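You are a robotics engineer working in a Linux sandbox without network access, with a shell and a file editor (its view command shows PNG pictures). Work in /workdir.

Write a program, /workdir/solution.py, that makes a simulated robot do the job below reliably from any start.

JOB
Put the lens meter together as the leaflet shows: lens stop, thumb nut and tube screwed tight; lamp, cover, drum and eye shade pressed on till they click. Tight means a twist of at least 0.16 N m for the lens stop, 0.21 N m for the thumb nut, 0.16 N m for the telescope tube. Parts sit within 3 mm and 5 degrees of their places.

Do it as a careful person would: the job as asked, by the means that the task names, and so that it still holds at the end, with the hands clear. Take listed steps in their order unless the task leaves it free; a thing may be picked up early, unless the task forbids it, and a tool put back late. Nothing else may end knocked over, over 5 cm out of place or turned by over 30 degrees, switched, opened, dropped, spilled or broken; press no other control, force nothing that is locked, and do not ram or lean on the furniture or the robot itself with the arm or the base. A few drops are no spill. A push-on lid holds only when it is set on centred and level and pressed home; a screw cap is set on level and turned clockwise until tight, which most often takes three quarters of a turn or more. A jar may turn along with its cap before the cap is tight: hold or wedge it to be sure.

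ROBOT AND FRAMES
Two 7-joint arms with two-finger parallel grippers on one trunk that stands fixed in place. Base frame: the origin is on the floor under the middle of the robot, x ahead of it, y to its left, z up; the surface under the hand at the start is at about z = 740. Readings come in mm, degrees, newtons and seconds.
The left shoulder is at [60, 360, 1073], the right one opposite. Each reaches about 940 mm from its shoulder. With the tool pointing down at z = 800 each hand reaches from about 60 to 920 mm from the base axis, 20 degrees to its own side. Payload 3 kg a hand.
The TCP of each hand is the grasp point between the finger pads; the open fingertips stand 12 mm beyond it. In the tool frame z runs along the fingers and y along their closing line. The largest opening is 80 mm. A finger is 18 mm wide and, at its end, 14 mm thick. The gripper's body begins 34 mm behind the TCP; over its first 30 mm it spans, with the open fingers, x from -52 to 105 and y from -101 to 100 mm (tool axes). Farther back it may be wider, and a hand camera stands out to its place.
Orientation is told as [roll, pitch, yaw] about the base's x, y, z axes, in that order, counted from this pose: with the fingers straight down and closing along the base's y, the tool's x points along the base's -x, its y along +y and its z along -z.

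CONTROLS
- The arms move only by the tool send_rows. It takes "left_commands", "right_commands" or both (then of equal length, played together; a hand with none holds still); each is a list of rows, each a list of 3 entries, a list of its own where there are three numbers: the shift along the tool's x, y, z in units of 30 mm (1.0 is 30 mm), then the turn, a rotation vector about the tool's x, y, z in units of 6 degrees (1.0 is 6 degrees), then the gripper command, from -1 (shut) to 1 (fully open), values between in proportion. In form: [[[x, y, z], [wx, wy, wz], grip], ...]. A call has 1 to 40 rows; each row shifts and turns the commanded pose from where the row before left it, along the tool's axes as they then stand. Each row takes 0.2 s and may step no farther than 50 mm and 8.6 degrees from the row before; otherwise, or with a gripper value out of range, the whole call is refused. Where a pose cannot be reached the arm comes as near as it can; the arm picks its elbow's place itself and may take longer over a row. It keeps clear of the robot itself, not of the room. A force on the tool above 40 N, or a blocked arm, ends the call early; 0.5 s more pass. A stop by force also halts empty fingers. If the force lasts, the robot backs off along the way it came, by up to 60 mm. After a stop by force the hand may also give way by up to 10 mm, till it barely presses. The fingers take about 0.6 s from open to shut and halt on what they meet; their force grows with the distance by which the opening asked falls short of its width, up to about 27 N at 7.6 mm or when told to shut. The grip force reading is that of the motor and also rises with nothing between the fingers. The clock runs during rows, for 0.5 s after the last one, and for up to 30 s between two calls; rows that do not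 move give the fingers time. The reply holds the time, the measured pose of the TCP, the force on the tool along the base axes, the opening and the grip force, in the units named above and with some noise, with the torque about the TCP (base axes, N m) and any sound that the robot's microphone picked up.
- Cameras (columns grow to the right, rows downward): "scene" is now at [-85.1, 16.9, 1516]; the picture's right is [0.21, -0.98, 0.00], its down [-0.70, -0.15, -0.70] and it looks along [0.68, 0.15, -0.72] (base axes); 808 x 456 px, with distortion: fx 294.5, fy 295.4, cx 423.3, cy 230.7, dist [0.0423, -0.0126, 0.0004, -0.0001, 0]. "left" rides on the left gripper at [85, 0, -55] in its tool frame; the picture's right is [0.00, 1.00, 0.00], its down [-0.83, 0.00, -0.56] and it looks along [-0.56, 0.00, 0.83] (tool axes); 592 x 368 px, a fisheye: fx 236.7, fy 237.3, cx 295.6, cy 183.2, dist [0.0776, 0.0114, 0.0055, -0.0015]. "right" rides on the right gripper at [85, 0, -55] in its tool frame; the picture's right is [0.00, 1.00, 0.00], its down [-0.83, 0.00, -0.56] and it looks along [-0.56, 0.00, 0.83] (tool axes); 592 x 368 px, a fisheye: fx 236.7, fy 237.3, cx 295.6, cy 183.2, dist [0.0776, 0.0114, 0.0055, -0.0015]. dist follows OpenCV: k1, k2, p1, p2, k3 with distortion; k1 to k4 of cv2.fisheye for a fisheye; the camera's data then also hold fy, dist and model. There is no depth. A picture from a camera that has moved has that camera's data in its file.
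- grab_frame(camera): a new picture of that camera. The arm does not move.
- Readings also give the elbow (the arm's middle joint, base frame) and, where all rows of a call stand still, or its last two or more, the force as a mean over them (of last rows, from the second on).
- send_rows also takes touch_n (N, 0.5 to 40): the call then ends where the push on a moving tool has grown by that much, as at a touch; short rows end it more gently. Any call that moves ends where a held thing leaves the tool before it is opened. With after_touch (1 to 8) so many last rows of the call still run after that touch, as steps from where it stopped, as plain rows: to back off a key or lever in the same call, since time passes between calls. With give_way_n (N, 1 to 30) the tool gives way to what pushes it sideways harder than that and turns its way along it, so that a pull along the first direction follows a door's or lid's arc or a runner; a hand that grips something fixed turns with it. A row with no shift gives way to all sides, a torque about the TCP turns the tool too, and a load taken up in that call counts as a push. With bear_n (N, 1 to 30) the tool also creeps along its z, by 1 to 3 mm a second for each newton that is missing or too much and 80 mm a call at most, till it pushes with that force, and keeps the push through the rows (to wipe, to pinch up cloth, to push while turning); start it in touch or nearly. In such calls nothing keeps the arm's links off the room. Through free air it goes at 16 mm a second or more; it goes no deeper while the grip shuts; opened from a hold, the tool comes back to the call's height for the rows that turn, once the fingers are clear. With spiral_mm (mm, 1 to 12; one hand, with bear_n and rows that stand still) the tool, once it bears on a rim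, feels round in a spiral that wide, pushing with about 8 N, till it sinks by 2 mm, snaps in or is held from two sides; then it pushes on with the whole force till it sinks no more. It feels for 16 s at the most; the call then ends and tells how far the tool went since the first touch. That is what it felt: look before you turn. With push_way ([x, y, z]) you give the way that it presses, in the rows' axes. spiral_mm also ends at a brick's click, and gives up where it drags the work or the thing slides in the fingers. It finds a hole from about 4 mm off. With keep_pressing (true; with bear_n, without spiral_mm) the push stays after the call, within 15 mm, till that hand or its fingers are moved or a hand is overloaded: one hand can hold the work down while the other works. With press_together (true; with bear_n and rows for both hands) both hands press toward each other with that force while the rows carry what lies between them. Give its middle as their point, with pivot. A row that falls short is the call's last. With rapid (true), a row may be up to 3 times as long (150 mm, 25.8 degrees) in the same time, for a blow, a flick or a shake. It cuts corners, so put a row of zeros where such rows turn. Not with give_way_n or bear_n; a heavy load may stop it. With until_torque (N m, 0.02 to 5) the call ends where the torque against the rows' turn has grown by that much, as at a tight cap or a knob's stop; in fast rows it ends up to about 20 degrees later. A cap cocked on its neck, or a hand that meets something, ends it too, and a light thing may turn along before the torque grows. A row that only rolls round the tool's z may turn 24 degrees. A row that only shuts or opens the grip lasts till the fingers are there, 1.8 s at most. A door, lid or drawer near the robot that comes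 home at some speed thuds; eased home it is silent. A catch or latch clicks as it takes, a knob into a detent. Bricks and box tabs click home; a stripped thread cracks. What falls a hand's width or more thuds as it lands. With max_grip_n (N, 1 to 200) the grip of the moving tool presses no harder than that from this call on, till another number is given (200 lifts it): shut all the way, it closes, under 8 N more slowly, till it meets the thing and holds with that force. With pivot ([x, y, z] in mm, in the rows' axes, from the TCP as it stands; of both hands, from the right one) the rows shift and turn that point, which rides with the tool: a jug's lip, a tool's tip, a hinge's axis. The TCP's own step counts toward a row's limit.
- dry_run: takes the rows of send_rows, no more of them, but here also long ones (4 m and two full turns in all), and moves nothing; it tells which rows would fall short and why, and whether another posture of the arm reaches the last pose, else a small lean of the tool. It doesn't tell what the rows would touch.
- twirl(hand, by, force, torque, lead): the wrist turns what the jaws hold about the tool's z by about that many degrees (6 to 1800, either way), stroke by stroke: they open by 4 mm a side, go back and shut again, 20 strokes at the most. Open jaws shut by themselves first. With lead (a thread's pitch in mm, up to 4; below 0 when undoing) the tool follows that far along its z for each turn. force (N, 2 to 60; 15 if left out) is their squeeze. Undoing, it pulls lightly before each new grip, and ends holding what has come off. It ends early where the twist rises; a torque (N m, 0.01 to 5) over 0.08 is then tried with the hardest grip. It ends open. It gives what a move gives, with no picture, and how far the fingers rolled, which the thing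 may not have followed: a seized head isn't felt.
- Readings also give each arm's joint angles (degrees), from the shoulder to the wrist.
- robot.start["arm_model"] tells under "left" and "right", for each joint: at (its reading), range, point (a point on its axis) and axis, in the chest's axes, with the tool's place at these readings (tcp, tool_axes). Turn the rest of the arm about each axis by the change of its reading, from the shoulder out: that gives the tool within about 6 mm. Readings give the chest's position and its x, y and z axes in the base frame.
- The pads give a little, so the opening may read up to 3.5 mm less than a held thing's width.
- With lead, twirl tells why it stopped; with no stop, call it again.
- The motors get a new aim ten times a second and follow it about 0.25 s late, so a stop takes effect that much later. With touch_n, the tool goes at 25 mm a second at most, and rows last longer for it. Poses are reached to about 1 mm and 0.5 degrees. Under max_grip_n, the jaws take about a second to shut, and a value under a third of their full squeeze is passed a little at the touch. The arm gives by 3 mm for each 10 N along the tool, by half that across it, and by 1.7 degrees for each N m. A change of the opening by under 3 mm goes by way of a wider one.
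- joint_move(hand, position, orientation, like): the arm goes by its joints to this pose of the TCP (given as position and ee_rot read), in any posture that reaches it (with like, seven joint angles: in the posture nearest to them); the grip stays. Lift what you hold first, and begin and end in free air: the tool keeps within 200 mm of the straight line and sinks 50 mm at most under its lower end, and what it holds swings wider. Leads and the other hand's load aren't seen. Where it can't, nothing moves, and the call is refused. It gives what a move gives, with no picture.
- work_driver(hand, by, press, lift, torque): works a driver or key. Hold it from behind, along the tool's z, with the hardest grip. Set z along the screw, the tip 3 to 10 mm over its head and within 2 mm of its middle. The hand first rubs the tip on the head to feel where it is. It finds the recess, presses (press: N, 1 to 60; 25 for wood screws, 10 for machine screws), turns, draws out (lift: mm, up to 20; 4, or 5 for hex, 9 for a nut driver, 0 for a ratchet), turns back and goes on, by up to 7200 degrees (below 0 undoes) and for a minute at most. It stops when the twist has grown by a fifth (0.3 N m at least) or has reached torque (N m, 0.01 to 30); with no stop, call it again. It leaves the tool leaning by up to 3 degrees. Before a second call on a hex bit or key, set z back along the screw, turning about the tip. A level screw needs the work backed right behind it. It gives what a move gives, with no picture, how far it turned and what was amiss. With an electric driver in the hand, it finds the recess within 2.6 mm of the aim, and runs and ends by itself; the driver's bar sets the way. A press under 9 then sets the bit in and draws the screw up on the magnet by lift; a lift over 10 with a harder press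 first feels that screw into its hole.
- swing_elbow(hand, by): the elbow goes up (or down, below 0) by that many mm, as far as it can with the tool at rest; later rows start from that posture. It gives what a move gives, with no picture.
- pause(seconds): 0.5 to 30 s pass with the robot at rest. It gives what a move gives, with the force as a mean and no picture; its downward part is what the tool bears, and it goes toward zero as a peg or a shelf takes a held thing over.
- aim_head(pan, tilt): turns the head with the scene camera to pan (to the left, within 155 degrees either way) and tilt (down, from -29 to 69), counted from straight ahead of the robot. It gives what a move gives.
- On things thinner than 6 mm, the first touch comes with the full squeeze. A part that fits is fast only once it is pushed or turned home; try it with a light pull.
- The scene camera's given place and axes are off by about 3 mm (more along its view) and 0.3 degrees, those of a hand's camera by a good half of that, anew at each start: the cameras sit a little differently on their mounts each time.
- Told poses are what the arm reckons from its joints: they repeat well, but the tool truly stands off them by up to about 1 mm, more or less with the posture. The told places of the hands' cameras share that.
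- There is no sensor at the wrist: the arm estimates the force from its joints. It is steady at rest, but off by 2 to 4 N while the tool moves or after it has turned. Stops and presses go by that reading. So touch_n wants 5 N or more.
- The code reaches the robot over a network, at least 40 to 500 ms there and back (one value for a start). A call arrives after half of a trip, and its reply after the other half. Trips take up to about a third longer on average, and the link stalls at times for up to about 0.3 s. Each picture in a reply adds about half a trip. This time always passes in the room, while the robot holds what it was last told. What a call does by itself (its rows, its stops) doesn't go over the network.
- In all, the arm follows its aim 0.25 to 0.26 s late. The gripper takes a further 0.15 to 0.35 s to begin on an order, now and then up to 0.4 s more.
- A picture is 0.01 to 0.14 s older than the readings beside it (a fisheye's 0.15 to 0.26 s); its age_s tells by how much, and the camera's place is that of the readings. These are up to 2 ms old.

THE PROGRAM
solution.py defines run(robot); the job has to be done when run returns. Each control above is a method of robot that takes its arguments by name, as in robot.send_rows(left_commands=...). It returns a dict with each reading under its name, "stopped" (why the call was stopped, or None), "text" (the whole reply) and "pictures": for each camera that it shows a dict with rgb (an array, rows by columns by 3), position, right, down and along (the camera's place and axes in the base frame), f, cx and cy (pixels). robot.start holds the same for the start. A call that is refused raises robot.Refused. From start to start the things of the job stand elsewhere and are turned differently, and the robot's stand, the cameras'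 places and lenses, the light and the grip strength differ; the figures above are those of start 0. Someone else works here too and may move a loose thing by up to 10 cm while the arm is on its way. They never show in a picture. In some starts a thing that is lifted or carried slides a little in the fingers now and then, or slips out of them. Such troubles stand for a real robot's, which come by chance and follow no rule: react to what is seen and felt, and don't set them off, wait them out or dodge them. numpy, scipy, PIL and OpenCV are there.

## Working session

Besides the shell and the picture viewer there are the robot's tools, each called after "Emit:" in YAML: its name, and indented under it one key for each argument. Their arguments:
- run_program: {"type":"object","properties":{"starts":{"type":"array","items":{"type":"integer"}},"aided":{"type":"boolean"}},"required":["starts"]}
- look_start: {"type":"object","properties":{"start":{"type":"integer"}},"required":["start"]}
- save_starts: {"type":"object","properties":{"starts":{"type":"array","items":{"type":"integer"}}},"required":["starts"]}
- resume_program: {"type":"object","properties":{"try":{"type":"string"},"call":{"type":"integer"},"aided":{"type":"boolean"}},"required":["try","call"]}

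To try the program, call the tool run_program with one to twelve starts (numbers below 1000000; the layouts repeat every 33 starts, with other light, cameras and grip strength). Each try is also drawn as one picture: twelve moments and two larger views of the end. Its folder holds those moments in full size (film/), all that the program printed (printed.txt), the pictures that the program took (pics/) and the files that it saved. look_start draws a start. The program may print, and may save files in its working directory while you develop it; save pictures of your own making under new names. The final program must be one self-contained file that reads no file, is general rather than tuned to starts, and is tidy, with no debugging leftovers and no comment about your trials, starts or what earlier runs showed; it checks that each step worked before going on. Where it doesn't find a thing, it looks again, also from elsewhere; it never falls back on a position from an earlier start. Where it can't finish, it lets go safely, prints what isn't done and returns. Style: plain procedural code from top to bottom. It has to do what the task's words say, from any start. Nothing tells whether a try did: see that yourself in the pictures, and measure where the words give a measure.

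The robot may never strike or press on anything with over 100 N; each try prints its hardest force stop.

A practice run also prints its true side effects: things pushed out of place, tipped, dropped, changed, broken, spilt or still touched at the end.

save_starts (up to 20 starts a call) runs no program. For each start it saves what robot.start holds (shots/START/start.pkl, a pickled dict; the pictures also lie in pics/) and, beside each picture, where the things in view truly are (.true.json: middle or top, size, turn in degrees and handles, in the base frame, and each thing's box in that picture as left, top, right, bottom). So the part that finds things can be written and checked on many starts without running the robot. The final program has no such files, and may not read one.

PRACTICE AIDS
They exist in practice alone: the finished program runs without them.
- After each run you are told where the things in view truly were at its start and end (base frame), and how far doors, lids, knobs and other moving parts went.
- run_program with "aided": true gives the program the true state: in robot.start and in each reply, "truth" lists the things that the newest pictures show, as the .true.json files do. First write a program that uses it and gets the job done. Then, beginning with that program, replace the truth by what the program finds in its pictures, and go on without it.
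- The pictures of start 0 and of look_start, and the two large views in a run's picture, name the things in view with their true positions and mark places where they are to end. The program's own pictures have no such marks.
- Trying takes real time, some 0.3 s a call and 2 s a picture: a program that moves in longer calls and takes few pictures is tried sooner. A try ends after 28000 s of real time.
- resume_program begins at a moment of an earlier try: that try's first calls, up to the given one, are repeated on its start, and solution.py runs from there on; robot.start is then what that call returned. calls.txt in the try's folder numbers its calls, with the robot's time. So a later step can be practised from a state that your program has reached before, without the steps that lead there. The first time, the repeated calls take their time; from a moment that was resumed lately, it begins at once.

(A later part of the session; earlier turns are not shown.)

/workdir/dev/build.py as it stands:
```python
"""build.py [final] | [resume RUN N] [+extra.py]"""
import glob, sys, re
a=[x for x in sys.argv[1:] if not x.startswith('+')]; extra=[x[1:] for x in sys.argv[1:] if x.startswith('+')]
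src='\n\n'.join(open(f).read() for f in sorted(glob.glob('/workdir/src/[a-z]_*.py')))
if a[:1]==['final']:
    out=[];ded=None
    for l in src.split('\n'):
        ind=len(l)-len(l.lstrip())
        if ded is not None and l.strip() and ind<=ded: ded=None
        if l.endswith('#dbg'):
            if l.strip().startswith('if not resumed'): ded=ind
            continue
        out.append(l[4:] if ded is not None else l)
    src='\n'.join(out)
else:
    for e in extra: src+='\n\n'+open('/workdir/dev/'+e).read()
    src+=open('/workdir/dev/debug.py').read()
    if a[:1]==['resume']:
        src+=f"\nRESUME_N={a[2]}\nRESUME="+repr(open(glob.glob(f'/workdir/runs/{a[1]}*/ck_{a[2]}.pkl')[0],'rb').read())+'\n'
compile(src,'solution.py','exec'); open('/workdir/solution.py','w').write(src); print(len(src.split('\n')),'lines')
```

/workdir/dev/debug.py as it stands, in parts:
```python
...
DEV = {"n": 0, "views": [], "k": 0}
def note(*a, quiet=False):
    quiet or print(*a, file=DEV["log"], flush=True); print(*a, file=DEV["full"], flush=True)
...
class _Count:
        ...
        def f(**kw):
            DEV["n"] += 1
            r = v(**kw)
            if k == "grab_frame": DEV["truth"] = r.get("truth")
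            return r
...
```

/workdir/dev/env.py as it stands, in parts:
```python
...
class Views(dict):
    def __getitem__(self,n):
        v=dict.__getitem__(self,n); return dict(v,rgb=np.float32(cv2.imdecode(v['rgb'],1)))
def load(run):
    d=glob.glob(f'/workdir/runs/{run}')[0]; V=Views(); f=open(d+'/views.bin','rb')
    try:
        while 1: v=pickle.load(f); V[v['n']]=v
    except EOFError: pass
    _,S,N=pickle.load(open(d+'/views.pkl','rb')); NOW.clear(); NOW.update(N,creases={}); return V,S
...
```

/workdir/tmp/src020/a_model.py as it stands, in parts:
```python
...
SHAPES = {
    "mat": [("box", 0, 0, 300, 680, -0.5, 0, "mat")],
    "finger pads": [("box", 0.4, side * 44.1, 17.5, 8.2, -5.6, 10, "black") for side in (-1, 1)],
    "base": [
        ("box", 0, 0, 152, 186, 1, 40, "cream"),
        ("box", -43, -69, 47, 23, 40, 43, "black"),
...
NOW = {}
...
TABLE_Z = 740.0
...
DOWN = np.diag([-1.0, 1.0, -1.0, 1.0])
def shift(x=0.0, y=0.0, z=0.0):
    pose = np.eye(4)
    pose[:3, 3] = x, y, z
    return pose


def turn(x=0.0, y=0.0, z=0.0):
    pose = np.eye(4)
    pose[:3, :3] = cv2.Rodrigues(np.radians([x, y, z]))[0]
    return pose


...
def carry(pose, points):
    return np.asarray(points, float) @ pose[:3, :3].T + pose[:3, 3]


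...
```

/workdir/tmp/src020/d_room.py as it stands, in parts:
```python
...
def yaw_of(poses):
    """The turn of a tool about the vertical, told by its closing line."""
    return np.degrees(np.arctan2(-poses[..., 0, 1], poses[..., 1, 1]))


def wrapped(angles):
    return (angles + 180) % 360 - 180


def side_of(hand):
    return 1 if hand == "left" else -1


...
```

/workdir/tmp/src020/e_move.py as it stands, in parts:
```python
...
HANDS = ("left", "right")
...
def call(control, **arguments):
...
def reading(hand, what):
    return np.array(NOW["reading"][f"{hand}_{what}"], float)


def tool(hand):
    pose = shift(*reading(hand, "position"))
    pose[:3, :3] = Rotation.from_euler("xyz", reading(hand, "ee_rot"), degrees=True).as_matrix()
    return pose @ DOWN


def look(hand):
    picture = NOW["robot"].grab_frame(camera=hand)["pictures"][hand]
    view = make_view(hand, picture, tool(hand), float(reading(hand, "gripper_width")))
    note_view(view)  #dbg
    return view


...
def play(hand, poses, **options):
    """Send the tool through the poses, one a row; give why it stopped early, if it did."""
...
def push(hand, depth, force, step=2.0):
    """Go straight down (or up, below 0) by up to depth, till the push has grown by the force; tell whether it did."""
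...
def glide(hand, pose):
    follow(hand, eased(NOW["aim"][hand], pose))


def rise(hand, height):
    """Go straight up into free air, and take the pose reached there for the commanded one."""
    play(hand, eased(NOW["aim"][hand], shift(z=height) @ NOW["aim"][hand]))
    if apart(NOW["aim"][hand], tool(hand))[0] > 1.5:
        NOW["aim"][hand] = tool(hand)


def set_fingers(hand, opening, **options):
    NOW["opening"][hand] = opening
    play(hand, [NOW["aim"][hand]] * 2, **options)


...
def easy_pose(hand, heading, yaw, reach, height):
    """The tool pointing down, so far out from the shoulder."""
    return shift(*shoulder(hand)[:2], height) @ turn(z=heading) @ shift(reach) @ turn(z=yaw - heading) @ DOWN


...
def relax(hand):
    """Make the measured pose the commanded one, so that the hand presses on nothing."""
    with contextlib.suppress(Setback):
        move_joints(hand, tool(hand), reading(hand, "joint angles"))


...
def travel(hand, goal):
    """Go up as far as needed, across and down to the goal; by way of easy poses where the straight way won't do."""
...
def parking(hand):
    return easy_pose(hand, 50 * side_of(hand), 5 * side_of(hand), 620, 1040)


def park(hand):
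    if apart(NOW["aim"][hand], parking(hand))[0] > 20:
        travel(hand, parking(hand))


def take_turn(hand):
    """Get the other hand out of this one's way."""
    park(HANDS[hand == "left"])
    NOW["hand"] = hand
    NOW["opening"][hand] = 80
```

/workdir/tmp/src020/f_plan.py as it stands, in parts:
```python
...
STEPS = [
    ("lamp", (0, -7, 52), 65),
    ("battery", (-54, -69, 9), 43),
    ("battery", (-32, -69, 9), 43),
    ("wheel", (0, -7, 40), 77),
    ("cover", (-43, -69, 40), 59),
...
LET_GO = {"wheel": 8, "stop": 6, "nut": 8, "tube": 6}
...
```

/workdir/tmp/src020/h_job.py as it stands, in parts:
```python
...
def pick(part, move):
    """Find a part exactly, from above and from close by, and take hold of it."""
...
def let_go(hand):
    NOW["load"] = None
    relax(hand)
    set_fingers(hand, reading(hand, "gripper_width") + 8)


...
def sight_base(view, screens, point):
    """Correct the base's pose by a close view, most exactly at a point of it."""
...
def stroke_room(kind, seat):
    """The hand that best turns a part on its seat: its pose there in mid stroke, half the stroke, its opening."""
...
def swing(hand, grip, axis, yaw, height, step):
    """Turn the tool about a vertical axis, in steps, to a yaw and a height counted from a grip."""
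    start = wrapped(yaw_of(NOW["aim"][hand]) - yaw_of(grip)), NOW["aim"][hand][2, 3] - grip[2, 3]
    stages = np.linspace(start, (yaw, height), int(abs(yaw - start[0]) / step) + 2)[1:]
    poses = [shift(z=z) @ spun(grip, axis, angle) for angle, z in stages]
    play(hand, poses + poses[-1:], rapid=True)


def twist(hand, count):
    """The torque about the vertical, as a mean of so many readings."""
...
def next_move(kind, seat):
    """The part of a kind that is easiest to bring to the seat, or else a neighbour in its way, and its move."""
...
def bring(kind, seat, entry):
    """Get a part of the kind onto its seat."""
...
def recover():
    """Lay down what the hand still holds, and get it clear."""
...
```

```bash
cd /workdir
cd dev; cat > _t.py <<'E'
from env import *
V,S=load('020_start27'); n=[s[0] for s in S if s[1]=='shade near'][0]
print([t for t in dict.__getitem__(V,n)['truth'] if 'shade' in t['name']])
E
python _t.py; cd ..; for s in 21 26; do awk '/^pad #/{f=1} /^arm #/{f=0} f' runs/020_start$s/log.txt | cut -c1-150; done;  awk '/^nut #/{f=1} /^tube #/{f=0} f' runs/020_start25/log.txt | cut -c1-150; grep -B3 -A8 "^SETBACK 3[0-9][0-9]" runs/020_start11/log.txt | cut -c1-200
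```

```text
[]
pad #302 t=604.9 left pitch 24->24 yaw -59->0 w18 cost 6.2  
  above 0.81 [ 0.04 -0.22]
  near 0.51 [0.14 0.35]
  width 17.0 off [-0.57  0.08 -0.4 ] [-0.1 -0.2  0. ]
  in hand 0.44 [-0.06  0.01 -0.07] -0.4 17.0
  base 0.52 [-0.72  1.45  0.38] [ 0.19 -0.02 -0.06]
    #316 touch; line 
  down [-0.4   0.02  0.52]
  seated 0.69 0.69 0.92 [ 0.7 -0.7 -1. ]
pad #245 t=429.1 right pitch 16->16 yaw 34->1 w18 cost 4.6  
  above 0.81 [ 1.44 -0.02]
  near 0.67 [0.11 0.76]
  width 17.1 off [ 0.28 -0.07 -0.11] [ 0.17  0.   -0.12]
  in hand 0.51 [-0.14  0.03 -0.18] -0.7 17.1
  base 0.64 [-0.31  0.27  0.04] [ 0.06 -0.03 -0.17]
  down [ 1.18 -0.23  0.01]
  seated 0.75 0.75 0.92 [ 0.7 -0.7 -1. ]
nut #402 t=687.0 right pitch -8->-8 yaw 130->160 w29.5 cost 6.1  
  above 0.83 [ 0.63 -0.24]
  near 0.63 [ 0.69 -0.18]
  width 29.2 off [ 0.06 -0.2  -0.72] [-0.07  0.2  -0.2 ]
  in hand 0.6 [ 0.11 -0.22  0.16] 0.0 29.2
  base 0.84 [-0.35  0.27  0.02] [-0.13  0.03  0.07]
    #416 touch; line 
  down [ 0.24 -0.09  0.52]
  strokes right 65 lean -8.0 cost 4.1
  dry row 5 (row 5: the arm is stretched; short by 2.0 mm and 23.0 degrees; another posture of the arm reaches the last pose)
  base 0.8 [-0.05 -0.13  0.52] [-0.05  0.    0.01]
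  tighten 0.13 11 0.23 1.5
  tighten 0.15 11 0.23 1.5
  tighten 0.16 11 0.19 1.5
  tighten 0.19 12 0.21 1.1
  tighten 0.11 13 0.27 1.1
  tighten 0.18 13 0.21 1.1
  tighten 0.12 13 0.25 1.1
  tighten 0.16 13 0.15 1.1
  tighten 0.15 16 0.26 1.1
  tighten 0.1 16 0.39 1.1
  seated 0.68 0.68 0.97 [ 0.7  0.  -1. ]
  seated 0.56 0.56 0.64 [ 0.7  0.  -2. ]
pin #373 t=672.7 left pitch -58->-58 yaw 122->-130 w10 cost 16.7  VIA [381.57 -75.4 ]
    #375 the force on the tool passed its limit at 40 N (the readings are from after the stop); the commanded pose is now the measured one 
SETBACK 376 the left hand did not get where it was sent
found base 0.68 [522. 231. 771.] 
  gone pin 0.38 [768. 312. 757.] 
     lead 0.37 pin [768.33 312.39 757.07]
  inspect [767.91 313.95 757.07] 395
     maybe pin 0.81 [768. 314. 757.] 
     maybe pin 0.81 [768. 313. 757.] 
found pin 0.81 [768. 314. 757.] 
missing []
```

```bash
cd /workdir/dev; cat > _t.py <<'E'
from env import *
for s in (21,26):
    V,S=load(f'020_start{s}'); last=None
    print(s,[l.split()[1] for l in open(f'/workdir/runs/020_start{s}/log.txt') if l.startswith('shade #')])
    for n in sorted(V):
        t={t['name']:t for t in dict.__getitem__(V,n)['truth'] or []}
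        if 'marker pad' in t:
            z=round(t['marker pad']['centre'][2])
            if z!=last: print('  ',n,t['marker pad']['centre']); last=z
V,S=load('020_start27')
for n in sorted(V):
    t=[t for t in dict.__getitem__(V,n)['truth'] or [] if 'shade' in t['name']]
    if t: print(n,t[0]); break
print([ (n,len(dict.__getitem__(V,n)['truth'] or [])) for n in sorted(V)][-60:-30])
E
python _t.py; cd ..; awk '/^nut #/{f=1} /^tube #/{f=0} f' runs/020_start25/full.txt | grep -A1 "  tighten" | grep -v "^--" | cut -c1-230; awk '/^nut #/{f=1} /^tube #/{f=0} f' runs/020_start25/full.txt | grep -o " g[0-9.]* " | sort | uniq -c | sort -k1nr | head -12 | tr '\n' ' '; grep -h "tighten\|^nut #\|^stop #\|^tube #\|strokes" runs/020_start25/log.txt | head -4;  grep -h "tighten" runs/020_start25/log.txt | tail -2
```

```text
21 ['#715']
   5 [713.0, -20.0, 747.0]
   311 [713.0, -20.0, 748.0]
   314 [597.0, -205.0, 804.0]
   320 [598.0, -204.0, 787.0]
   889 [602.0, -204.0, 790.0]
26 ['#565', '#705', '#724', '#904', '#1215', '#1390', '#1408']
   5 [494.0, 35.0, 747.0]
   256 [495.0, 35.0, 748.0]
   259 [603.0, -122.0, 804.0]
   265 [604.0, -122.0, 787.0]
   828 [620.0, -121.0, 790.0]
[(594, 16), (597, 16), (599, 16), (603, 16), (614, 16), (617, 16), (622, 16), (625, 16), (628, 16), (631, 16), (634, 16), (637, 16), (640, 16), (642, 16), (646, 16), (659, 16), (661, 16), (665, 16), (668, 16), (674, 16), (679, 16), (681, 16), (685, 16), (688, 16), (694, 16), (711, 16), (723, 16), (726, 16), (731, 16), (734, 16)]
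  tighten 0.13 11 0.23 1.5
      [ 0.18  0.22  0.23  0.04 -0.01  0.05  0.05 -0.14  0.1   0.19  0.2 ] [29.2 29.2 29.6 29.2 29.2 29.2 28.9 28.5 28.1 28.1 28.5]
  tighten 0.15 11 0.23 1.5
      [ 0.15  0.23  0.05  0.02  0.06 -0.12 -0.17 -0.21 -0.16  0.18  0.22] [29.2 29.2 29.2 29.6 29.2 29.2 28.9 28.5 28.1 28.1 28.5]
  tighten 0.16 11 0.19 1.5
      [ 0.14  0.13  0.19 -0.02  0.   -0.02 -0.06 -0.06 -0.19  0.15  0.04] [29.2 29.2 29.2 29.6 29.2 29.2 28.9 28.5 28.1 28.1 28.5]
  tighten 0.19 12 0.21 1.1
      [ 0.18  0.15  0.14 -0.06  0.04  0.06 -0.07 -0.19 -0.24 -0.04  0.15  0.21] [28.9 28.9 29.2 29.2 29.2 29.2 28.9 28.5 28.1 28.1 28.1 28.5]
  tighten 0.11 13 0.27 1.1
      [ 0.27  0.19  0.2   0.01  0.03  0.13  0.02  0.02 -0.02  0.03  0.23  0.26  0.26] [28.9 29.2 29.2 29.2 29.2 29.2 28.9 28.9 28.5 28.1 28.1 28.1 28.5]
  tighten 0.18 13 0.21 1.1
      [ 0.19  0.21  0.16  0.19  0.07 -0.08 -0.01 -0.12 -0.07 -0.13  0.21  0.08  0.18] [28.9 28.9 29.2 29.2 29.2 29.2 28.9 28.9 28.5 28.1 28.1 28.1 28.5]
  tighten 0.12 13 0.25 1.1
      [ 0.22  0.21  0.25  0.21  0.2   0.06  0.05  0.06 -0.09 -0.09 -0.    0.18  0.15] [28.5 28.9 28.9 29.2 29.2 29.2 29.2 28.9 28.5 28.1 28.1 28.1 28.5]
  tighten 0.16 13 0.15 1.1
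      [ 0.06  0.15  0.1   0.05  0.05  0.04  0.08 -0.16 -0.24 -0.3  -0.07  0.06  0.03] [28.5 28.9 28.9 29.2 29.2 29.2 29.2 28.9 28.5 28.1 28.1 28.1 28.5]
  tighten 0.15 16 0.26 1.1
      [ 0.14  0.15  0.15  0.23  0.13  0.1   0.   -0.03 -0.08 -0.1  -0.03  0.26  0.25  0.16  0.05  0.15] [28.1 28.9 28.9 29.2 29.2 29.2 29.2 28.9 28.9 28.5 28.1 28.1 28.1 28.5 28.9 29.2]
  tighten 0.1 16 0.39 1.1
      [ 0.39  0.27  0.21  0.09 -0.07 -0.01  0.11 -0.02 -0.06 -0.09 -0.18  0.1   0.24  0.17  0.14  0.04] [28.1 28.5 28.9 29.2 29.2 29.2 29.2 28.9 28.9 28.5 28.1 28.1 28.1 28.5 28.9 28.9]
     66  g0.0       63  g0.1       27  g20.9       26  g21.1       21  g20.6       20  g20.8       19  g20.7       19  g21.2       12  g21.0       11  g21.3       10  g21.4        7  g16.1  stop #144 t=235.0 left pitch 8->8 yaw -10->-30 w33 cost 1.0  
  strokes left 40 lean -8.0 cost 6.4
  tighten 0.42 5 0.39 0.3
nut #402 t=687.0 right pitch -8->-8 yaw 130->160 w29.5 cost 6.1  
  tighten 0.1 16 0.39 1.1
  tighten 0.34 13 0.34 1.5
```

```bash
cd /workdir; for d in runs/019_start* runs/020_start*; do g=$(grep -o " g[0-9.]* " $d/full.txt | tr -d ' g' | awk '$1>19' | sort -n | awk '{a[NR]=$1} END{print a[int(NR/2)]}'); echo "$d g=$g $(awk '/^[a-z]+ #/{k=$1} /  strokes/{printf " | %s l%s:", k,$5} /  tighten/{printf " %s(%s,%s)", $2,$3,$5}' $d/log.txt)"; done | cut -c6-260
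```

```text
019_start11 g=21.0  | stop l-8.0: 0.5(1,0.0)
019_start12 g=22.9  | stop l-8.0: 0.21(16,1.4) 0.36(5,1.0)
019_start14 g=45.0  | stop l-8.0: 1.09(1,0.0) | nut l0.0: 0.42(8,0.8) | tube l0.0: 0.92(3,0.2)
019_start17 g=40.0  | stop l-8.0: 0.53(2,0.0) | nut l0.0: 0.35(7,0.0) | tube l0.0: 0.42(5,0.7)
019_start19 g=21.0  | stop l-8.0: 0.26(3,0.8) | nut l0.0: 0.15(4,0.4) 0.21(6,0.4) 0.15(6,0.7) 0.2(6,0.7) 0.11(7,0.7) 0.15(7,0.7) 0.2(7,0.7) 0.22(7,0.7) | tube l0.0: 0.37(1,0.0)
019_start2 g=30.0  | stop l-8.0: 0.28(2,0.0) | nut l0.0: 0.22(8,1.2) 0.35(10,1.0) | tube l0.0: 0.38(4,0.5)
019_start21 g=41.9 
019_start22 g=34.0  | stop l-8.0: 0.38(7,1.1) | nut l0.0: 0.41(2,0.0) | tube l0.0: 0.43(2,0.0)
019_start28 g=26.0  | stop l-8.0: 0.46(8,1.4) | nut l0.0: 0.24(16,1.2) 0.17(4,0.3) 0.14(4,0.4) | tube l0.0: 0.6(3,0.3)
019_start3 g=28.0  | stop l-8.0: 0.35(1,0.0) | nut l0.0: 0.3(7,0.9) 0.33(9,1.2) | tube l0.0: 0.43(4,1.2)
019_start31 g=38.9  | stop l-8.0: 0.4(6,1.3) | nut l0.0: 0.36(4,0.0)
019_start9 g=44.9  | stop l-16.0: 1.1(1,0.0) | nut l-32.0: 0.06(16,0.0) 0.36(2,0.0) | tube l0.0: 0.57(5,0.0)
020_start11 g=21.0  | stop l-8.0: 0.36(1,0.0) | nut l0.0: 0.17(9,1.2) 0.17(10,1.2) 0.17(10,1.2) 0.21(10,1.2) 0.25(10,1.2) | tube l0.0: 0.3(13,1.5)
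020_start12 g=23.0  | stop l-8.0: 0.22(3,0.0) 0.41(4,1.0) | nut l0.0: 0.2(7,0.5) 0.14(7,1.0) 0.19(7,1.0) 0.21(8,1.0) | tube l0.0: 0.51(2,0.1)
020_start20 g=27.0  | stop l-8.0: 0.39(7,0.9) | nut l0.0: 0.19(10,1.2) 0.2(10,1.2) 0.19(10,1.2) 0.18(11,1.2) 0.22(11,1.2) | tube l0.0: 0.59(2,0.0)
020_start21 g=41.9  | stop l-8.0: 0.69(3,0.0) | nut l0.0: 0.37(12,0.9) | tube l0.0: 0.48(3,0.0)
020_start23 g=21.0  | stop l-8.0: 0.27(1,0.0) | nut l0.0: 0.1(16,1.0) 0.18(16,1.0) 0.16(16,1.0) 0.16(5,0.5) 0.2(5,0.5) 0.17(5,0.5) 0.26(5,0.5) | tube l0.0: 0.37(5,1.1)
020_start24 g=20.0  | stop l-8.0: 0.52(9,1.1) | nut l0.0: 0.05(10,1.1) 0.17(10,1.1) 0.09(10,1.1) 0.24(10,1.1) | tube l0.0: 0.43(7,0.8)
020_start25 g=20.9  | stop l-8.0: 0.42(5,0.3) | nut l-8.0: 0.13(11,1.5) 0.15(11,1.5) 0.16(11,1.5) 0.19(12,1.1) 0.11(13,1.1) 0.18(13,1.1) 0.12(13,1.1) 0.16(13,1.1) 0.15(16,1.1) 0.1(16,1.1) | tube l0.0: 0.34(13,1.5)
020_start26 g=43.9  | stop l-8.0: 0.5(1,0.0) | nut l0.0: 0.26(13,1.0) 0.37(1,0.0) | tube l0.0: 0.49(1,0.0)
020_start27 g=24.0  | stop l-8.0: 0.23(4,0.8) 0.47(7,1.2) | nut l0.0: 0.22(16,1.2) 0.12(4,0.4) 0.07(4,0.6) | tube l0.0: 0.48(5,1.0)
020_start31 g=39.0  | stop l-8.0: 0.18(6,1.2) 0.44(1,0.0) | nut l0.0: 0.42(5,0.2) | tube l0.0: 0.57(7,1.3)
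020_start32 g=24.9  | stop l-8.0: 0.36(2,0.0) | nut l0.0: 0.23(7,0.8) 0.26(7,1.1) 0.26(7,1.1) | tube l0.0: 0.18(2,0.0) 0.54(1,0.0)
020_start4 g=41.0  | stop l-8.0: 0.72(7,1.0) | nut l0.0: 0.26(16,0.9) 0.33(3,0.0) | tube l0.0: 0.64(2,0.0)
```

```bash
cd /workdir; cat dev/x4.py; ls -d runs/017*; grep -v "^    #" runs/017*/log.txt | tail -70 | cut -c1-220; python - <<'E'
import json,glob
print(json.load(open(glob.glob('/workdir/shots/0/pics/*.true.json')[0]))['things'][3])
E
```

```text
STEPS[:] = [s for s in STEPS if s[0] in ("bridge", "nut")]
def screw(kind, seat):
    hand, grip, half, opening = stroke_room(kind, seat)
    take_turn(hand)
    travel(hand, NOW["base"] @ shift(*seat) @ shift(z=45) @ grip)
    sight_base(look(hand), [(SHAPES[kind], NOW["base"] @ shift(*seat) @ shift(z=LET_GO[kind]))], seat)
    grip, axis = NOW["base"] @ shift(*seat) @ grip, carry(NOW["base"], seat)
    height, left = LET_GO[kind], 360 * 7
    NOW["opening"][hand] = opening
    glide(hand, shift(z=40) @ grip)
    glide(hand, shift(z=height) @ grip)
    def pic(tag):
        set_fingers(hand, opening + 6, max_grip_n=200)
        swing(hand, grip, axis, half, height, 20)
        look(hand); note("PIC", DEV["n"], tag, [(t["name"][-4:], t["yaw"], t["foot_top_z"][0]) for t in DEV["truth"] if t["name"][-4:] in (" nut", "base", "idge")], len(DEV["truth"]))
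    while left > 0:
        swing(hand, grip, axis, half, height, 20)
        set_fingers(hand, 0, max_grip_n=10)
        w0 = reading(hand, "gripper_width")
        left, height = left - 2 * half, max(0, height - 8 / 6 * 2 * half / 360)
        swing(hand, grip, axis, -half, height - 0.6, 15)
        pic(f"light {2520 - left} {w0} {reading(hand, 'gripper_width')}")
    def slow(force):
        t0 = twist(hand, 2); set_fingers(hand, 0, max_grip_n=force); out = []
        for yaw in half - np.arange(3, 46, 3):
            swing(hand, grip, axis, yaw, 0, 20); out.append((round(twist(hand, 1) - t0, 2), float(reading(hand, "gripper_width"))))
        note("slow", force, reading(hand, "grip_force"), *np.array(out).T); pic(f"slow {force}")
    def fast(force, step):
        set_fingers(hand, 0, max_grip_n=force); swing(hand, grip, axis, half - 95, 0, step); pic(f"fast {force} {step}")
    slow(21); slow(21); fast(21, 8); fast(21, 8); fast(21, 24); fast(21, 24); fast(21, 24)
    slow(30); slow(30); slow(200); slow(200); fast(200, 24)
    r = call("twirl", hand=hand, by=200, force=30, torque=0.26, lead=1.3)
    note("   twirl", r["stopped"]); NOW["aim"][hand] = tool(hand); pic("twirl")
    set_fingers(hand, 0, max_grip_n=200)
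    play(hand, [shift(1.5, 0, -4) @ NOW["aim"][hand]] * 3); note("pressed", DEV["n"], tool(hand)[:3, 3], reading(hand, "wrist_force"))
    move_joints(hand, tool(hand), reading(hand, "joint angles")); note("synced", tool(hand)[:3, 3], reading(hand, "wrist_force"))
    set_fingers(hand, opening); note("opened", tool(hand)[:3, 3], reading(hand, "wrist_force"))
    rise(hand, 45); note("risen", tool(hand)[:3, 3], reading(hand, "wrist_force"))
    for k in range(3):
        try:
            travel(hand, easy_pose(hand, 0, 0, 640, 1060))
            call("swing_elbow", hand=hand, by=-40); NOW["aim"][hand] = tool(hand); note("elbow", reading(hand, "joint angles"), tool(hand)[:3, 3])
            for p in ((0, 0, 480), (25 * (-1) ** k, 0, 330), (-25 * (-1) ** k, 60, 330)): 
                play(hand, eased(NOW["aim"][hand], easy_pose(hand, *p, 1060))); note("q", reading(hand, "joint angles"))
                if abs(reading(hand, "joint angles")[2]) > 100: break
            unwind(hand); note("unwound", DEV["n"], reading(hand, "joint angles"), NOW["reading"]["clock"])
        except Setback as e: note("SB", e)
    return True
def on_seat(*a): return True
def final_look(): pass
runs/017_start14
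runs/017_start21
runs/017_start21/log.txt:found base 0.68 [ 651. -148.  771.] 
runs/017_start21/log.txt:found bridge 0.86 [ 524. -369.  751.] 
runs/017_start21/log.txt:found nut 0.84 [ 456. -200.  749.] 
runs/017_start21/log.txt:bridge #19 t=33.3 right pitch 0->-0 yaw 91->90 w42 cost 1.3  
runs/017_start21/log.txt:  above 0.88 [ 0.87 -0.78]
runs/017_start21/log.txt:  near 0.79 [-0.04  0.25  0.03]
runs/017_start21/log.txt:  width 42.0 off [-0.01  0.21  0.47] [-0.1   0.1   0.15]
runs/017_start21/log.txt:  in hand 0.61 0.56 [-0.14  0.37 -0.2 ] 0.2 wide 0.61 [-0.04  0.38 -0.3 ] 0.2 42.0
runs/017_start21/log.txt:  base 0.82 [-0.03  0.04  0.35] [-0.08  0.03 -0.07]
runs/017_start21/log.txt:  down [0.56 0.62 0.08]
runs/017_start21/log.txt:nut #35 t=81.1 right pitch -0->-0 yaw 20->20 w29.5 cost 0.1  
runs/017_start21/log.txt:  above 0.84 [ 0.11 -0.28]
runs/017_start21/log.txt:  near 0.81 [-0.1  -0.33 -0.01]
runs/017_start21/log.txt:  width 29.0 off [-0.   -0.39  0.31] [-0.   0.   0.1]
runs/017_start21/log.txt:  in hand 0.59 0.65 [ 0.08 -0.05  0.11] 0.0 wide 0.79 [-2.9  -0.06  1.86] -0.4 29.0
runs/017_start21/log.txt:  base 0.71 [-0.71  0.01 -0.05] [-0.15 -0.21 -0.  ]
runs/017_start21/log.txt:  down [ 0.06 -0.51  6.78]
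runs/017_start21/log.txt:  spiral [-0.44 -0.61 -0.32]
runs/017_start21/log.txt:  strokes right 85 lean 0.0 cost 2.1
runs/017_start21/log.txt:  base 0.72 [ 0.09 -0.1  -0.04] [-0.22 -0.23 -0.06]
runs/017_start21/log.txt:PIC 63 light 170 28.8 28.3 [('base', -90.0, 740.0), ('idge', -90.0, 865.0)] 16
runs/017_start21/log.txt:PIC 69 light 340 29.3 29.3 [('base', -90.0, 740.0), ('idge', -90.0, 865.0)] 16
runs/017_start21/log.txt:PIC 75 light 510 29.8 29.8 [('base', -90.0, 740.0), ('idge', -90.0, 865.0)] 16
runs/017_start21/log.txt:PIC 81 light 680 29.0 28.3 [('base', -90.0, 740.0), ('idge', -90.0, 865.0)] 16
runs/017_start21/log.txt:PIC 87 light 850 29.3 29.3 [('base', -90.0, 740.0), ('idge', -90.0, 865.0)] 16
runs/017_start21/log.txt:PIC 93 light 1020 29.8 29.8 [('base', -90.0, 740.0), ('idge', -90.0, 865.0)] 16
runs/017_start21/log.txt:PIC 99 light 1190 29.3 28.3 [('base', -90.0, 740.0), ('idge', -90.0, 865.0)] 16
runs/017_start21/log.txt:PIC 105 light 1360 29.3 29.3 [('base', -90.0, 740.0), ('idge', -90.0, 865.0)] 16
runs/017_start21/log.txt:PIC 111 light 1530 29.5 29.8 [('base', -90.0, 740.0), ('idge', -90.0, 865.0)] 16
runs/017_start21/log.txt:PIC 117 light 1700 29.0 28.3 [('base', -90.0, 740.0), ('idge', -90.0, 865.0)] 16
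runs/017_start21/log.txt:PIC 123 light 1870 29.3 29.3 [('base', -90.0, 740.0), ('idge', -90.0, 865.0)] 16
runs/017_start21/log.txt:PIC 129 light 2040 29.8 29.8 [('base', -90.0, 740.0), ('idge', -90.0, 865.0)] 16
runs/017_start21/log.txt:PIC 135 light 2210 28.8 29.8 [('base', -90.0, 740.0), ('idge', -90.0, 865.0)] 16
runs/017_start21/log.txt:PIC 141 light 2380 29.0 29.5 [('base', -90.0, 740.0), ('idge', -90.0, 865.0)] 16
runs/017_start21/log.txt:PIC 147 light 2550 29.3 29.5 [('base', -90.0, 740.0), ('idge', -90.0, 865.0)] 16
runs/017_start21/log.txt:slow 21 20.6 [ 0.08  0.02 -0.06 -0.03  0.2   0.26  0.02  0.16  0.12  0.22  0.2  -0.02 -0.02 -0.05  0.04] [29.3 28.8 28.6 28.3 28.3 28.8 28.8 29.  29.3 29.3 29.3 29.3 29.3 29.  28.8]
runs/017_start21/log.txt:PIC 167 slow 21 [('base', -90.0, 740.0), ('idge', -90.0, 865.0)] 16
runs/017_start21/log.txt:slow 21 20.3 [ 0.08  0.07 -0.01  0.06  0.26  0.24  0.25  0.27  0.23  0.03  0.11  0.07  0.03 -0.07 -0.09] [29.3 29.  28.8 28.3 28.3 28.6 28.8 29.  29.3 29.3 29.3 29.3 29.3 29.  28.8]
runs/017_start21/log.txt:PIC 187 slow 21 [('base', -90.0, 740.0), ('idge', -90.0, 865.0)] 16
runs/017_start21/log.txt:PIC 192 fast 21 8 [('base', -90.0, 740.0), ('idge', -90.0, 865.0)] 16
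runs/017_start21/log.txt:PIC 197 fast 21 8 [('base', -90.0, 740.0), ('idge', -90.0, 865.0)] 16
runs/017_start21/log.txt:PIC 202 fast 21 24 [('base', -90.0, 740.0), ('idge', -90.0, 865.0)] 16
runs/017_start21/log.txt:PIC 207 fast 21 24 [('base', -90.0, 740.0), ('idge', -90.0, 865.0)] 16
runs/017_start21/log.txt:PIC 212 fast 21 24 [('base', -90.0, 740.0), ('idge', -91.0, 865.0)] 16
runs/017_start21/log.txt:slow 30 25.0 [ 0.06  0.06 -0.14 -0.04 -0.1   0.08  0.32  0.36  0.2   0.03  0.06  0.16  0.08 -0.02 -0.04] [29.3 29.3 29.  28.8 28.6 28.3 28.3 28.6 28.8 29.  29.3 29.3 29.3 29.3 29. ]
runs/017_start21/log.txt:PIC 232 slow 30 [('base', -90.0, 740.0), ('idge', -91.0, 865.0)] 16
runs/017_start21/log.txt:slow 30 24.0 [ 0.14  0.12  0.04  0.08 -0.12 -0.02  0.22  0.24  0.16  0.18  0.22  0.12  0.12  0.01 -0.1 ] [29.3 29.3 29.  28.8 28.6 28.3 28.3 28.3 28.8 29.  29.3 29.3 29.3 29.3 29.3]
runs/017_start21/log.txt:PIC 252 slow 30 [('base', -90.0, 740.0), ('idge', -91.0, 865.0)] 16
runs/017_start21/log.txt:slow 200 41.8 [ 0.44  0.22  0.2   0.06 -0.05  0.08  0.18  0.57  0.54  0.4   0.4   0.2   0.38  0.3   0.3 ] [29.  29.  28.8 28.8 28.3 28.1 28.1 28.1 28.1 28.3 28.8 28.8 29.  29.  29. ]
runs/017_start21/log.txt:PIC 272 slow 200 [('base', -90.0, 740.0), ('idge', -91.0, 865.0)] 16
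runs/017_start21/log.txt:slow 200 42.3 [ 0.08  0.08  0.    0.09 -0.27 -0.29 -0.35 -0.15  0.11  0.18  0.26  0.02  0.19  0.01  0.02] [29.  29.  29.  29.  28.8 28.6 28.3 28.1 28.1 28.3 28.6 28.8 29.  29.  29. ]
runs/017_start21/log.txt:PIC 292 slow 200 [('base', -90.0, 740.0), ('idge', -91.0, 865.0)] 16
runs/017_start21/log.txt:PIC 297 fast 200 24 [('base', -90.0, 740.0), ('idge', -91.0, 865.0)] 16
runs/017_start21/log.txt:   twirl the twist at the wrist rose to the torque asked for
runs/017_start21/log.txt:PIC 301 twirl [('base', -90.0, 740.0), ('idge', -91.0, 865.0)] 16
runs/017_start21/log.txt:pressed 303 [ 711.7 -146.7  905.9] [-8.7 -1.4  7.6]
runs/017_start21/log.txt:synced [ 711.7 -146.7  905.8] [-1.7  0.7 -1.1]
runs/017_start21/log.txt:opened [ 711.7 -146.7  905.8] [-2.7  0.4 -0.4]
runs/017_start21/log.txt:risen [ 711.1 -146.6  951.5] [-0.4  1.3 -1.3]
runs/017_start21/log.txt:elbow [-55.8  35.   69.5  96.7 -34.3  72.8  21.1] [ 699.2 -360.2 1060.1]
runs/017_start21/log.txt:q [-106.2   30.7  112.8  130.7  -31.1   65.7   23.6]
runs/017_start21/log.txt:unwound 312 [-21.9  -1.2  21.7 120.    0.7  61.2  -0.3] 544.3
runs/017_start21/log.txt:elbow [-55.5  34.5  69.   96.8 -33.9  72.4  20.5] [ 699.9 -359.3 1060.2]
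runs/017_start21/log.txt:q [-106.6   30.3  113.2  130.9  -30.9   65.4   23.9]
runs/017_start21/log.txt:unwound 318 [-14.8  -1.2  14.8 120.    0.4  61.2   0. ] 557.3
runs/017_start21/log.txt:elbow [-55.6  35.1  69.3  96.5 -34.5  72.9  20.7] [ 700.1 -359.8 1060. ]
runs/017_start21/log.txt:q [-106.2   30.8  112.8  130.9  -31.4   65.6   23.7]
runs/017_start21/log.txt:unwound 324 [-14.1  -1.2  14.  120.2   0.3  60.9  -0.4] 570.4
runs/017_start21/log.txt:RESULT [] 0
runs/017_start21/log.txt:END real 698 cpu 25 clock 601.1 calls 335 pics 44
{'name': 'axis wheel', 'centre': [655.0, 454.0, 746.0], 'size': [56.0, 53.0, 12.0], 'yaw': 101.0, 'tilt': 0, 'foot_top_z': [740.0, 752.0], 'box': [344, 213, 359, 226]}
```

```bash
cd /workdir; grep "^PIC\|^slow\|twirl" runs/017_start14/log.txt | sed -e "s/('idge[^)]*),//" | cut -c1-230 | tail -26
```

```text
PIC 116 light 1700 29.2 29.2 [('base', -89.0, 740.0), ('idge', -89.0, 865.0)] 16
PIC 122 light 1870 29.8 29.8 [('base', -89.0, 740.0), ('idge', -89.0, 865.0)] 16
PIC 128 light 2040 29.2 28.8 [('base', -89.0, 740.0), ('idge', -89.0, 865.0)] 16
PIC 134 light 2210 29.2 28.8 [('base', -89.0, 740.0), ('idge', -89.0, 865.0)] 16
PIC 140 light 2380 28.8 29.4 [('base', -89.0, 740.0), ('idge', -89.0, 865.0)] 16
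PIC 146 light 2550 28.4 29.6 [('base', -89.0, 740.0), ('idge', -89.0, 865.0)] 16
slow 21 23.1 [ 0.18  0.25  0.07 -0.16 -0.06  0.02  0.03  0.06 -0.09 -0.27 -0.19 -0.29 -0.36  0.18  0.25] [28.2 28.4 28.8 29.  29.2 29.2 29.4 29.4 29.2 29.2 28.8 28.6 28.2 28.4 28.4]
PIC 166 slow 21 [('base', -89.0, 740.0), ('idge', -89.0, 865.0)] 16
slow 21 18.3 [-0.04  0.46  0.34  0.27  0.26  0.06  0.17 -0.01 -0.1   0.08 -0.06  0.04 -0.02  0.1   0.27] [28.4 28.4 28.4 28.8 29.  29.2 29.4 29.4 29.4 29.2 29.  28.8 28.4 28.4 28.4]
PIC 186 slow 21 [('base', -89.0, 740.0), ('idge', -89.0, 865.0)] 16
PIC 191 fast 21 8 [('base', -89.0, 740.0), ('idge', -89.0, 865.0)] 16
PIC 196 fast 21 8 [('base', -89.0, 740.0), ('idge', -89.0, 865.0)] 16
PIC 201 fast 21 24 [('base', -89.0, 740.0), ('idge', -89.0, 865.0)] 16
PIC 206 fast 21 24 [('base', -90.0, 740.0), ('idge', -89.0, 865.0)] 16
PIC 211 fast 21 24 [('base', -90.0, 740.0), ('idge', -90.0, 865.0)] 16
slow 30 26.0 [0.18 0.04 0.01 0.46 0.48 0.46 0.4  0.5  0.16 0.36 0.32 0.3  0.16 0.05 0.05] [28.8 28.6 28.2 28.2 28.4 28.8 28.8 29.2 29.2 29.2 29.2 29.2 29.  28.8 28.2]
PIC 231 slow 30 [('base', -90.0, 740.0), ('idge', -90.0, 865.0)] 16
slow 30 23.5 [ 0.06  0.04 -0.08  0.2   0.28  0.32  0.36  0.24  0.12  0.1   0.1   0.06 -0.08 -0.18 -0.16] [28.8 28.8 28.4 28.2 28.4 28.6 28.8 29.2 29.2 29.2 29.2 29.2 29.  28.8 28.4]
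PIC 251 slow 30 [('base', -90.0, 740.0), ('idge', -90.0, 865.0)] 16
slow 200 42.7 [ 0.12  0.25 -0.01 -0.01  0.47  0.63  0.55  0.57  0.37  0.39  0.37 -0.04  0.23  0.    0.01] [28.8 28.4 28.2 28.  28.  28.2 28.4 28.8 28.8 29.  29.2 29.2 29.  28.8 28.4]
PIC 271 slow 200 [('base', -90.0, 740.0), ('idge', -90.0, 865.0)] 16
slow 200 44.5 [ 0.32  0.2  -0.04 -0.11  0.32  0.52  0.6   0.42  0.4   0.36  0.44  0.26  0.06  0.3  -0.12] [28.8 28.8 28.4 28.  28.  28.  28.2 28.4 28.8 29.  29.2 29.2 29.  28.8 28.6]
PIC 291 slow 200 [('base', -90.0, 740.0), ('idge', -90.0, 865.0)] 16
PIC 296 fast 200 24 [('base', -90.0, 740.0), ('idge', -90.0, 865.0)] 16
   twirl the twist at the wrist rose to the torque asked for
PIC 300 twirl [('base', -90.0, 740.0), ('idge', -90.0, 865.0)] 16
```

```bash
cd /workdir && cat > dev/x7.py <<'E'
def truth_of(name, hand):
    NOW["robot"].grab_frame(camera=hand)
    return next((t for t in DEV["truth"] if t["name"] == name), None)
def blind(hand):
    other = HANDS[hand == "left"]
    call("aim_head", pan=150, tilt=-20); NOW["robot"].grab_frame(camera="scene")
    park(other); glide(other, easy_pose(other, 50 * side_of(other), 95 * side_of(other), 620, 1040) @ turn(y=-30)); NOW["robot"].grab_frame(camera=other); glide(other, parking(other))
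def shade_test(rng):
    kind, seat, entry = STEPS[-1]
    part, move = next_move(kind, seat); hand = move["hand"]; blind(hand); pick(part, move)
    at = tool(hand) @ NOW["load"]["held"]; yaw0 = yaw_of(tool(hand)); let_go(hand); t = truth_of("eye shade", hand); note("T", t, len(DEV["truth"]))
    for i in range(45):
        dz, lean = rng.choice([0, 3]), rng.choice([12, 16])
        z = 2.5 + 12 * np.cos(np.radians(lean)) + 9 * np.sin(np.radians(lean)) + dz
        yaw = yaw0 + rng.uniform(-15, 15)
        NOW["opening"][hand] = 48
        glide(hand, shift(*t["centre"][:2], TABLE_Z + z) @ turn(z=yaw) @ turn(y=-lean) @ DOWN); NOW["heard"] = ""
        set_fingers(hand, 0); w = reading(hand, "gripper_width"); s1 = NOW["reading"]["stopped"]
        set_fingers(hand, w + 8); u = truth_of("eye shade", hand)
        note("CYCLE", dz, lean, round(yaw - t["yaw"]) % 360, w, bool(s1), bool(NOW["reading"]["stopped"]), repr(NOW["heard"].strip()), u and (np.subtract(u["centre"], t["centre"]), wrapped(u["yaw"] - t["yaw"]), u["tilt"]))
        if not u or u["tilt"] > 3 or np.linalg.norm(np.subtract(u["centre"], t["centre"])) > 4:
            note("FLUNG"); break
        t = u
    rise(hand, 60)
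def nut_test():
    for kind, seat, entry in STEPS[13:15]:
        bring(kind, seat, entry); NOW["placed"] = None
        if kind == "bridge": NOW["fitted"].append((kind, seat))
    hand, grip, half, opening = stroke_room(kind, seat)
    take_turn(hand); blind(hand)
    travel(hand, NOW["base"] @ shift(*seat) @ shift(z=45) @ grip)
    sight_base(look(hand), [(SHAPES[kind], NOW["base"] @ shift(*seat) @ shift(z=LET_GO[kind]))], seat)
    grip, axis = NOW["base"] @ shift(*seat) @ grip, carry(NOW["base"], seat)
    height, left = LET_GO[kind], 360 * 6.6
    NOW["opening"][hand] = opening
    glide(hand, shift(z=40) @ grip); glide(hand, shift(z=height) @ grip)
    def pic(*tag):
        g = reading(hand, "grip_force"); set_fingers(hand, opening, max_grip_n=200)
        t = truth_of("thumb nut", hand); b = [u for u in DEV["truth"] if u["name"] == "meter base"]
        note("NUT", *tag, "g", g, t and (t["yaw"], t["foot_top_z"][0]), b and b[0]["yaw"])
    while left > 0:
        swing(hand, grip, axis, half, height, 20)
        set_fingers(hand, 0, max_grip_n=8)
        left, height = left - 2 * half, max(0, height - 8 / 6 * 2 * half / 360)
        swing(hand, grip, axis, -half, height - 0.6, 15)
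        pic("light", 360 * 6.6 - left) if left < 700 else set_fingers(hand, opening, max_grip_n=200)
    def sweep(force, step, by=80):
        swing(hand, grip, axis, by / 2, 0, 20); set_fingers(hand, 0, max_grip_n=force); swing(hand, grip, axis, -by / 2, 0, step); pic("sweep", force, step, by)
    def ramp():
        swing(hand, grip, axis, 30, 0, 20)
        for k in range(12):
            set_fingers(hand, 0, max_grip_n=200); swing(hand, grip, axis, 30 - 5 * (k + 1), 0, 20)
            a, w = twist(hand, 3), reading(hand, "gripper_width"); pic("ramp", k, "w", w); note("     torque", round(a - twist(hand, 3), 2))
    for force in (12, 17, 21):
        sweep(force, 1.5, 45); sweep(force, 1.5, 45)
    sweep(21, 8); sweep(21, 8); sweep(21, 24); sweep(21, 24); sweep(21, 24)
    if abs(grip[2, 2]) > 0.999:
        for force in (15, 25, 32):
            swing(hand, grip, axis, 30, 20, 20); set_fingers(hand, 22); push(hand, 22, force, 1.0); f = reading(hand, "wrist_force")
            play(hand, [shift(z=-0.3 * max(0, force - f[2])) @ NOW["aim"][hand]] * 2); f = reading(hand, "wrist_force")
            h = NOW["aim"][hand][2, 3] - grip[2, 3]
            swing(hand, grip, axis, -20, h, 3); f2 = reading(hand, "wrist_force"); a = twist(hand, 3); relax(hand); rise(hand, 10); a -= twist(hand, 3)
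            pic("top", force, f[2], f2[2], "torque", round(a, 2))
        swing(hand, grip, axis, 0, 20, 20); glide(hand, shift(z=20) @ grip); glide(hand, grip)
    sweep(200, 1.5, 45); sweep(200, 1.5, 45); sweep(200, 24)
    sweep(200, 10, -50); ramp()
    rise(hand, 45)
def assemble():
    rng = np.random.default_rng(int(abs(NOW["base"][:2, 3]).sum() * 10))
    try: shade_test(rng)
    except Setback as e: note("SETBACK", e); recover()
    nut_test()
E
python dev/build.py +x7.py
```

```text
2154 lines
```

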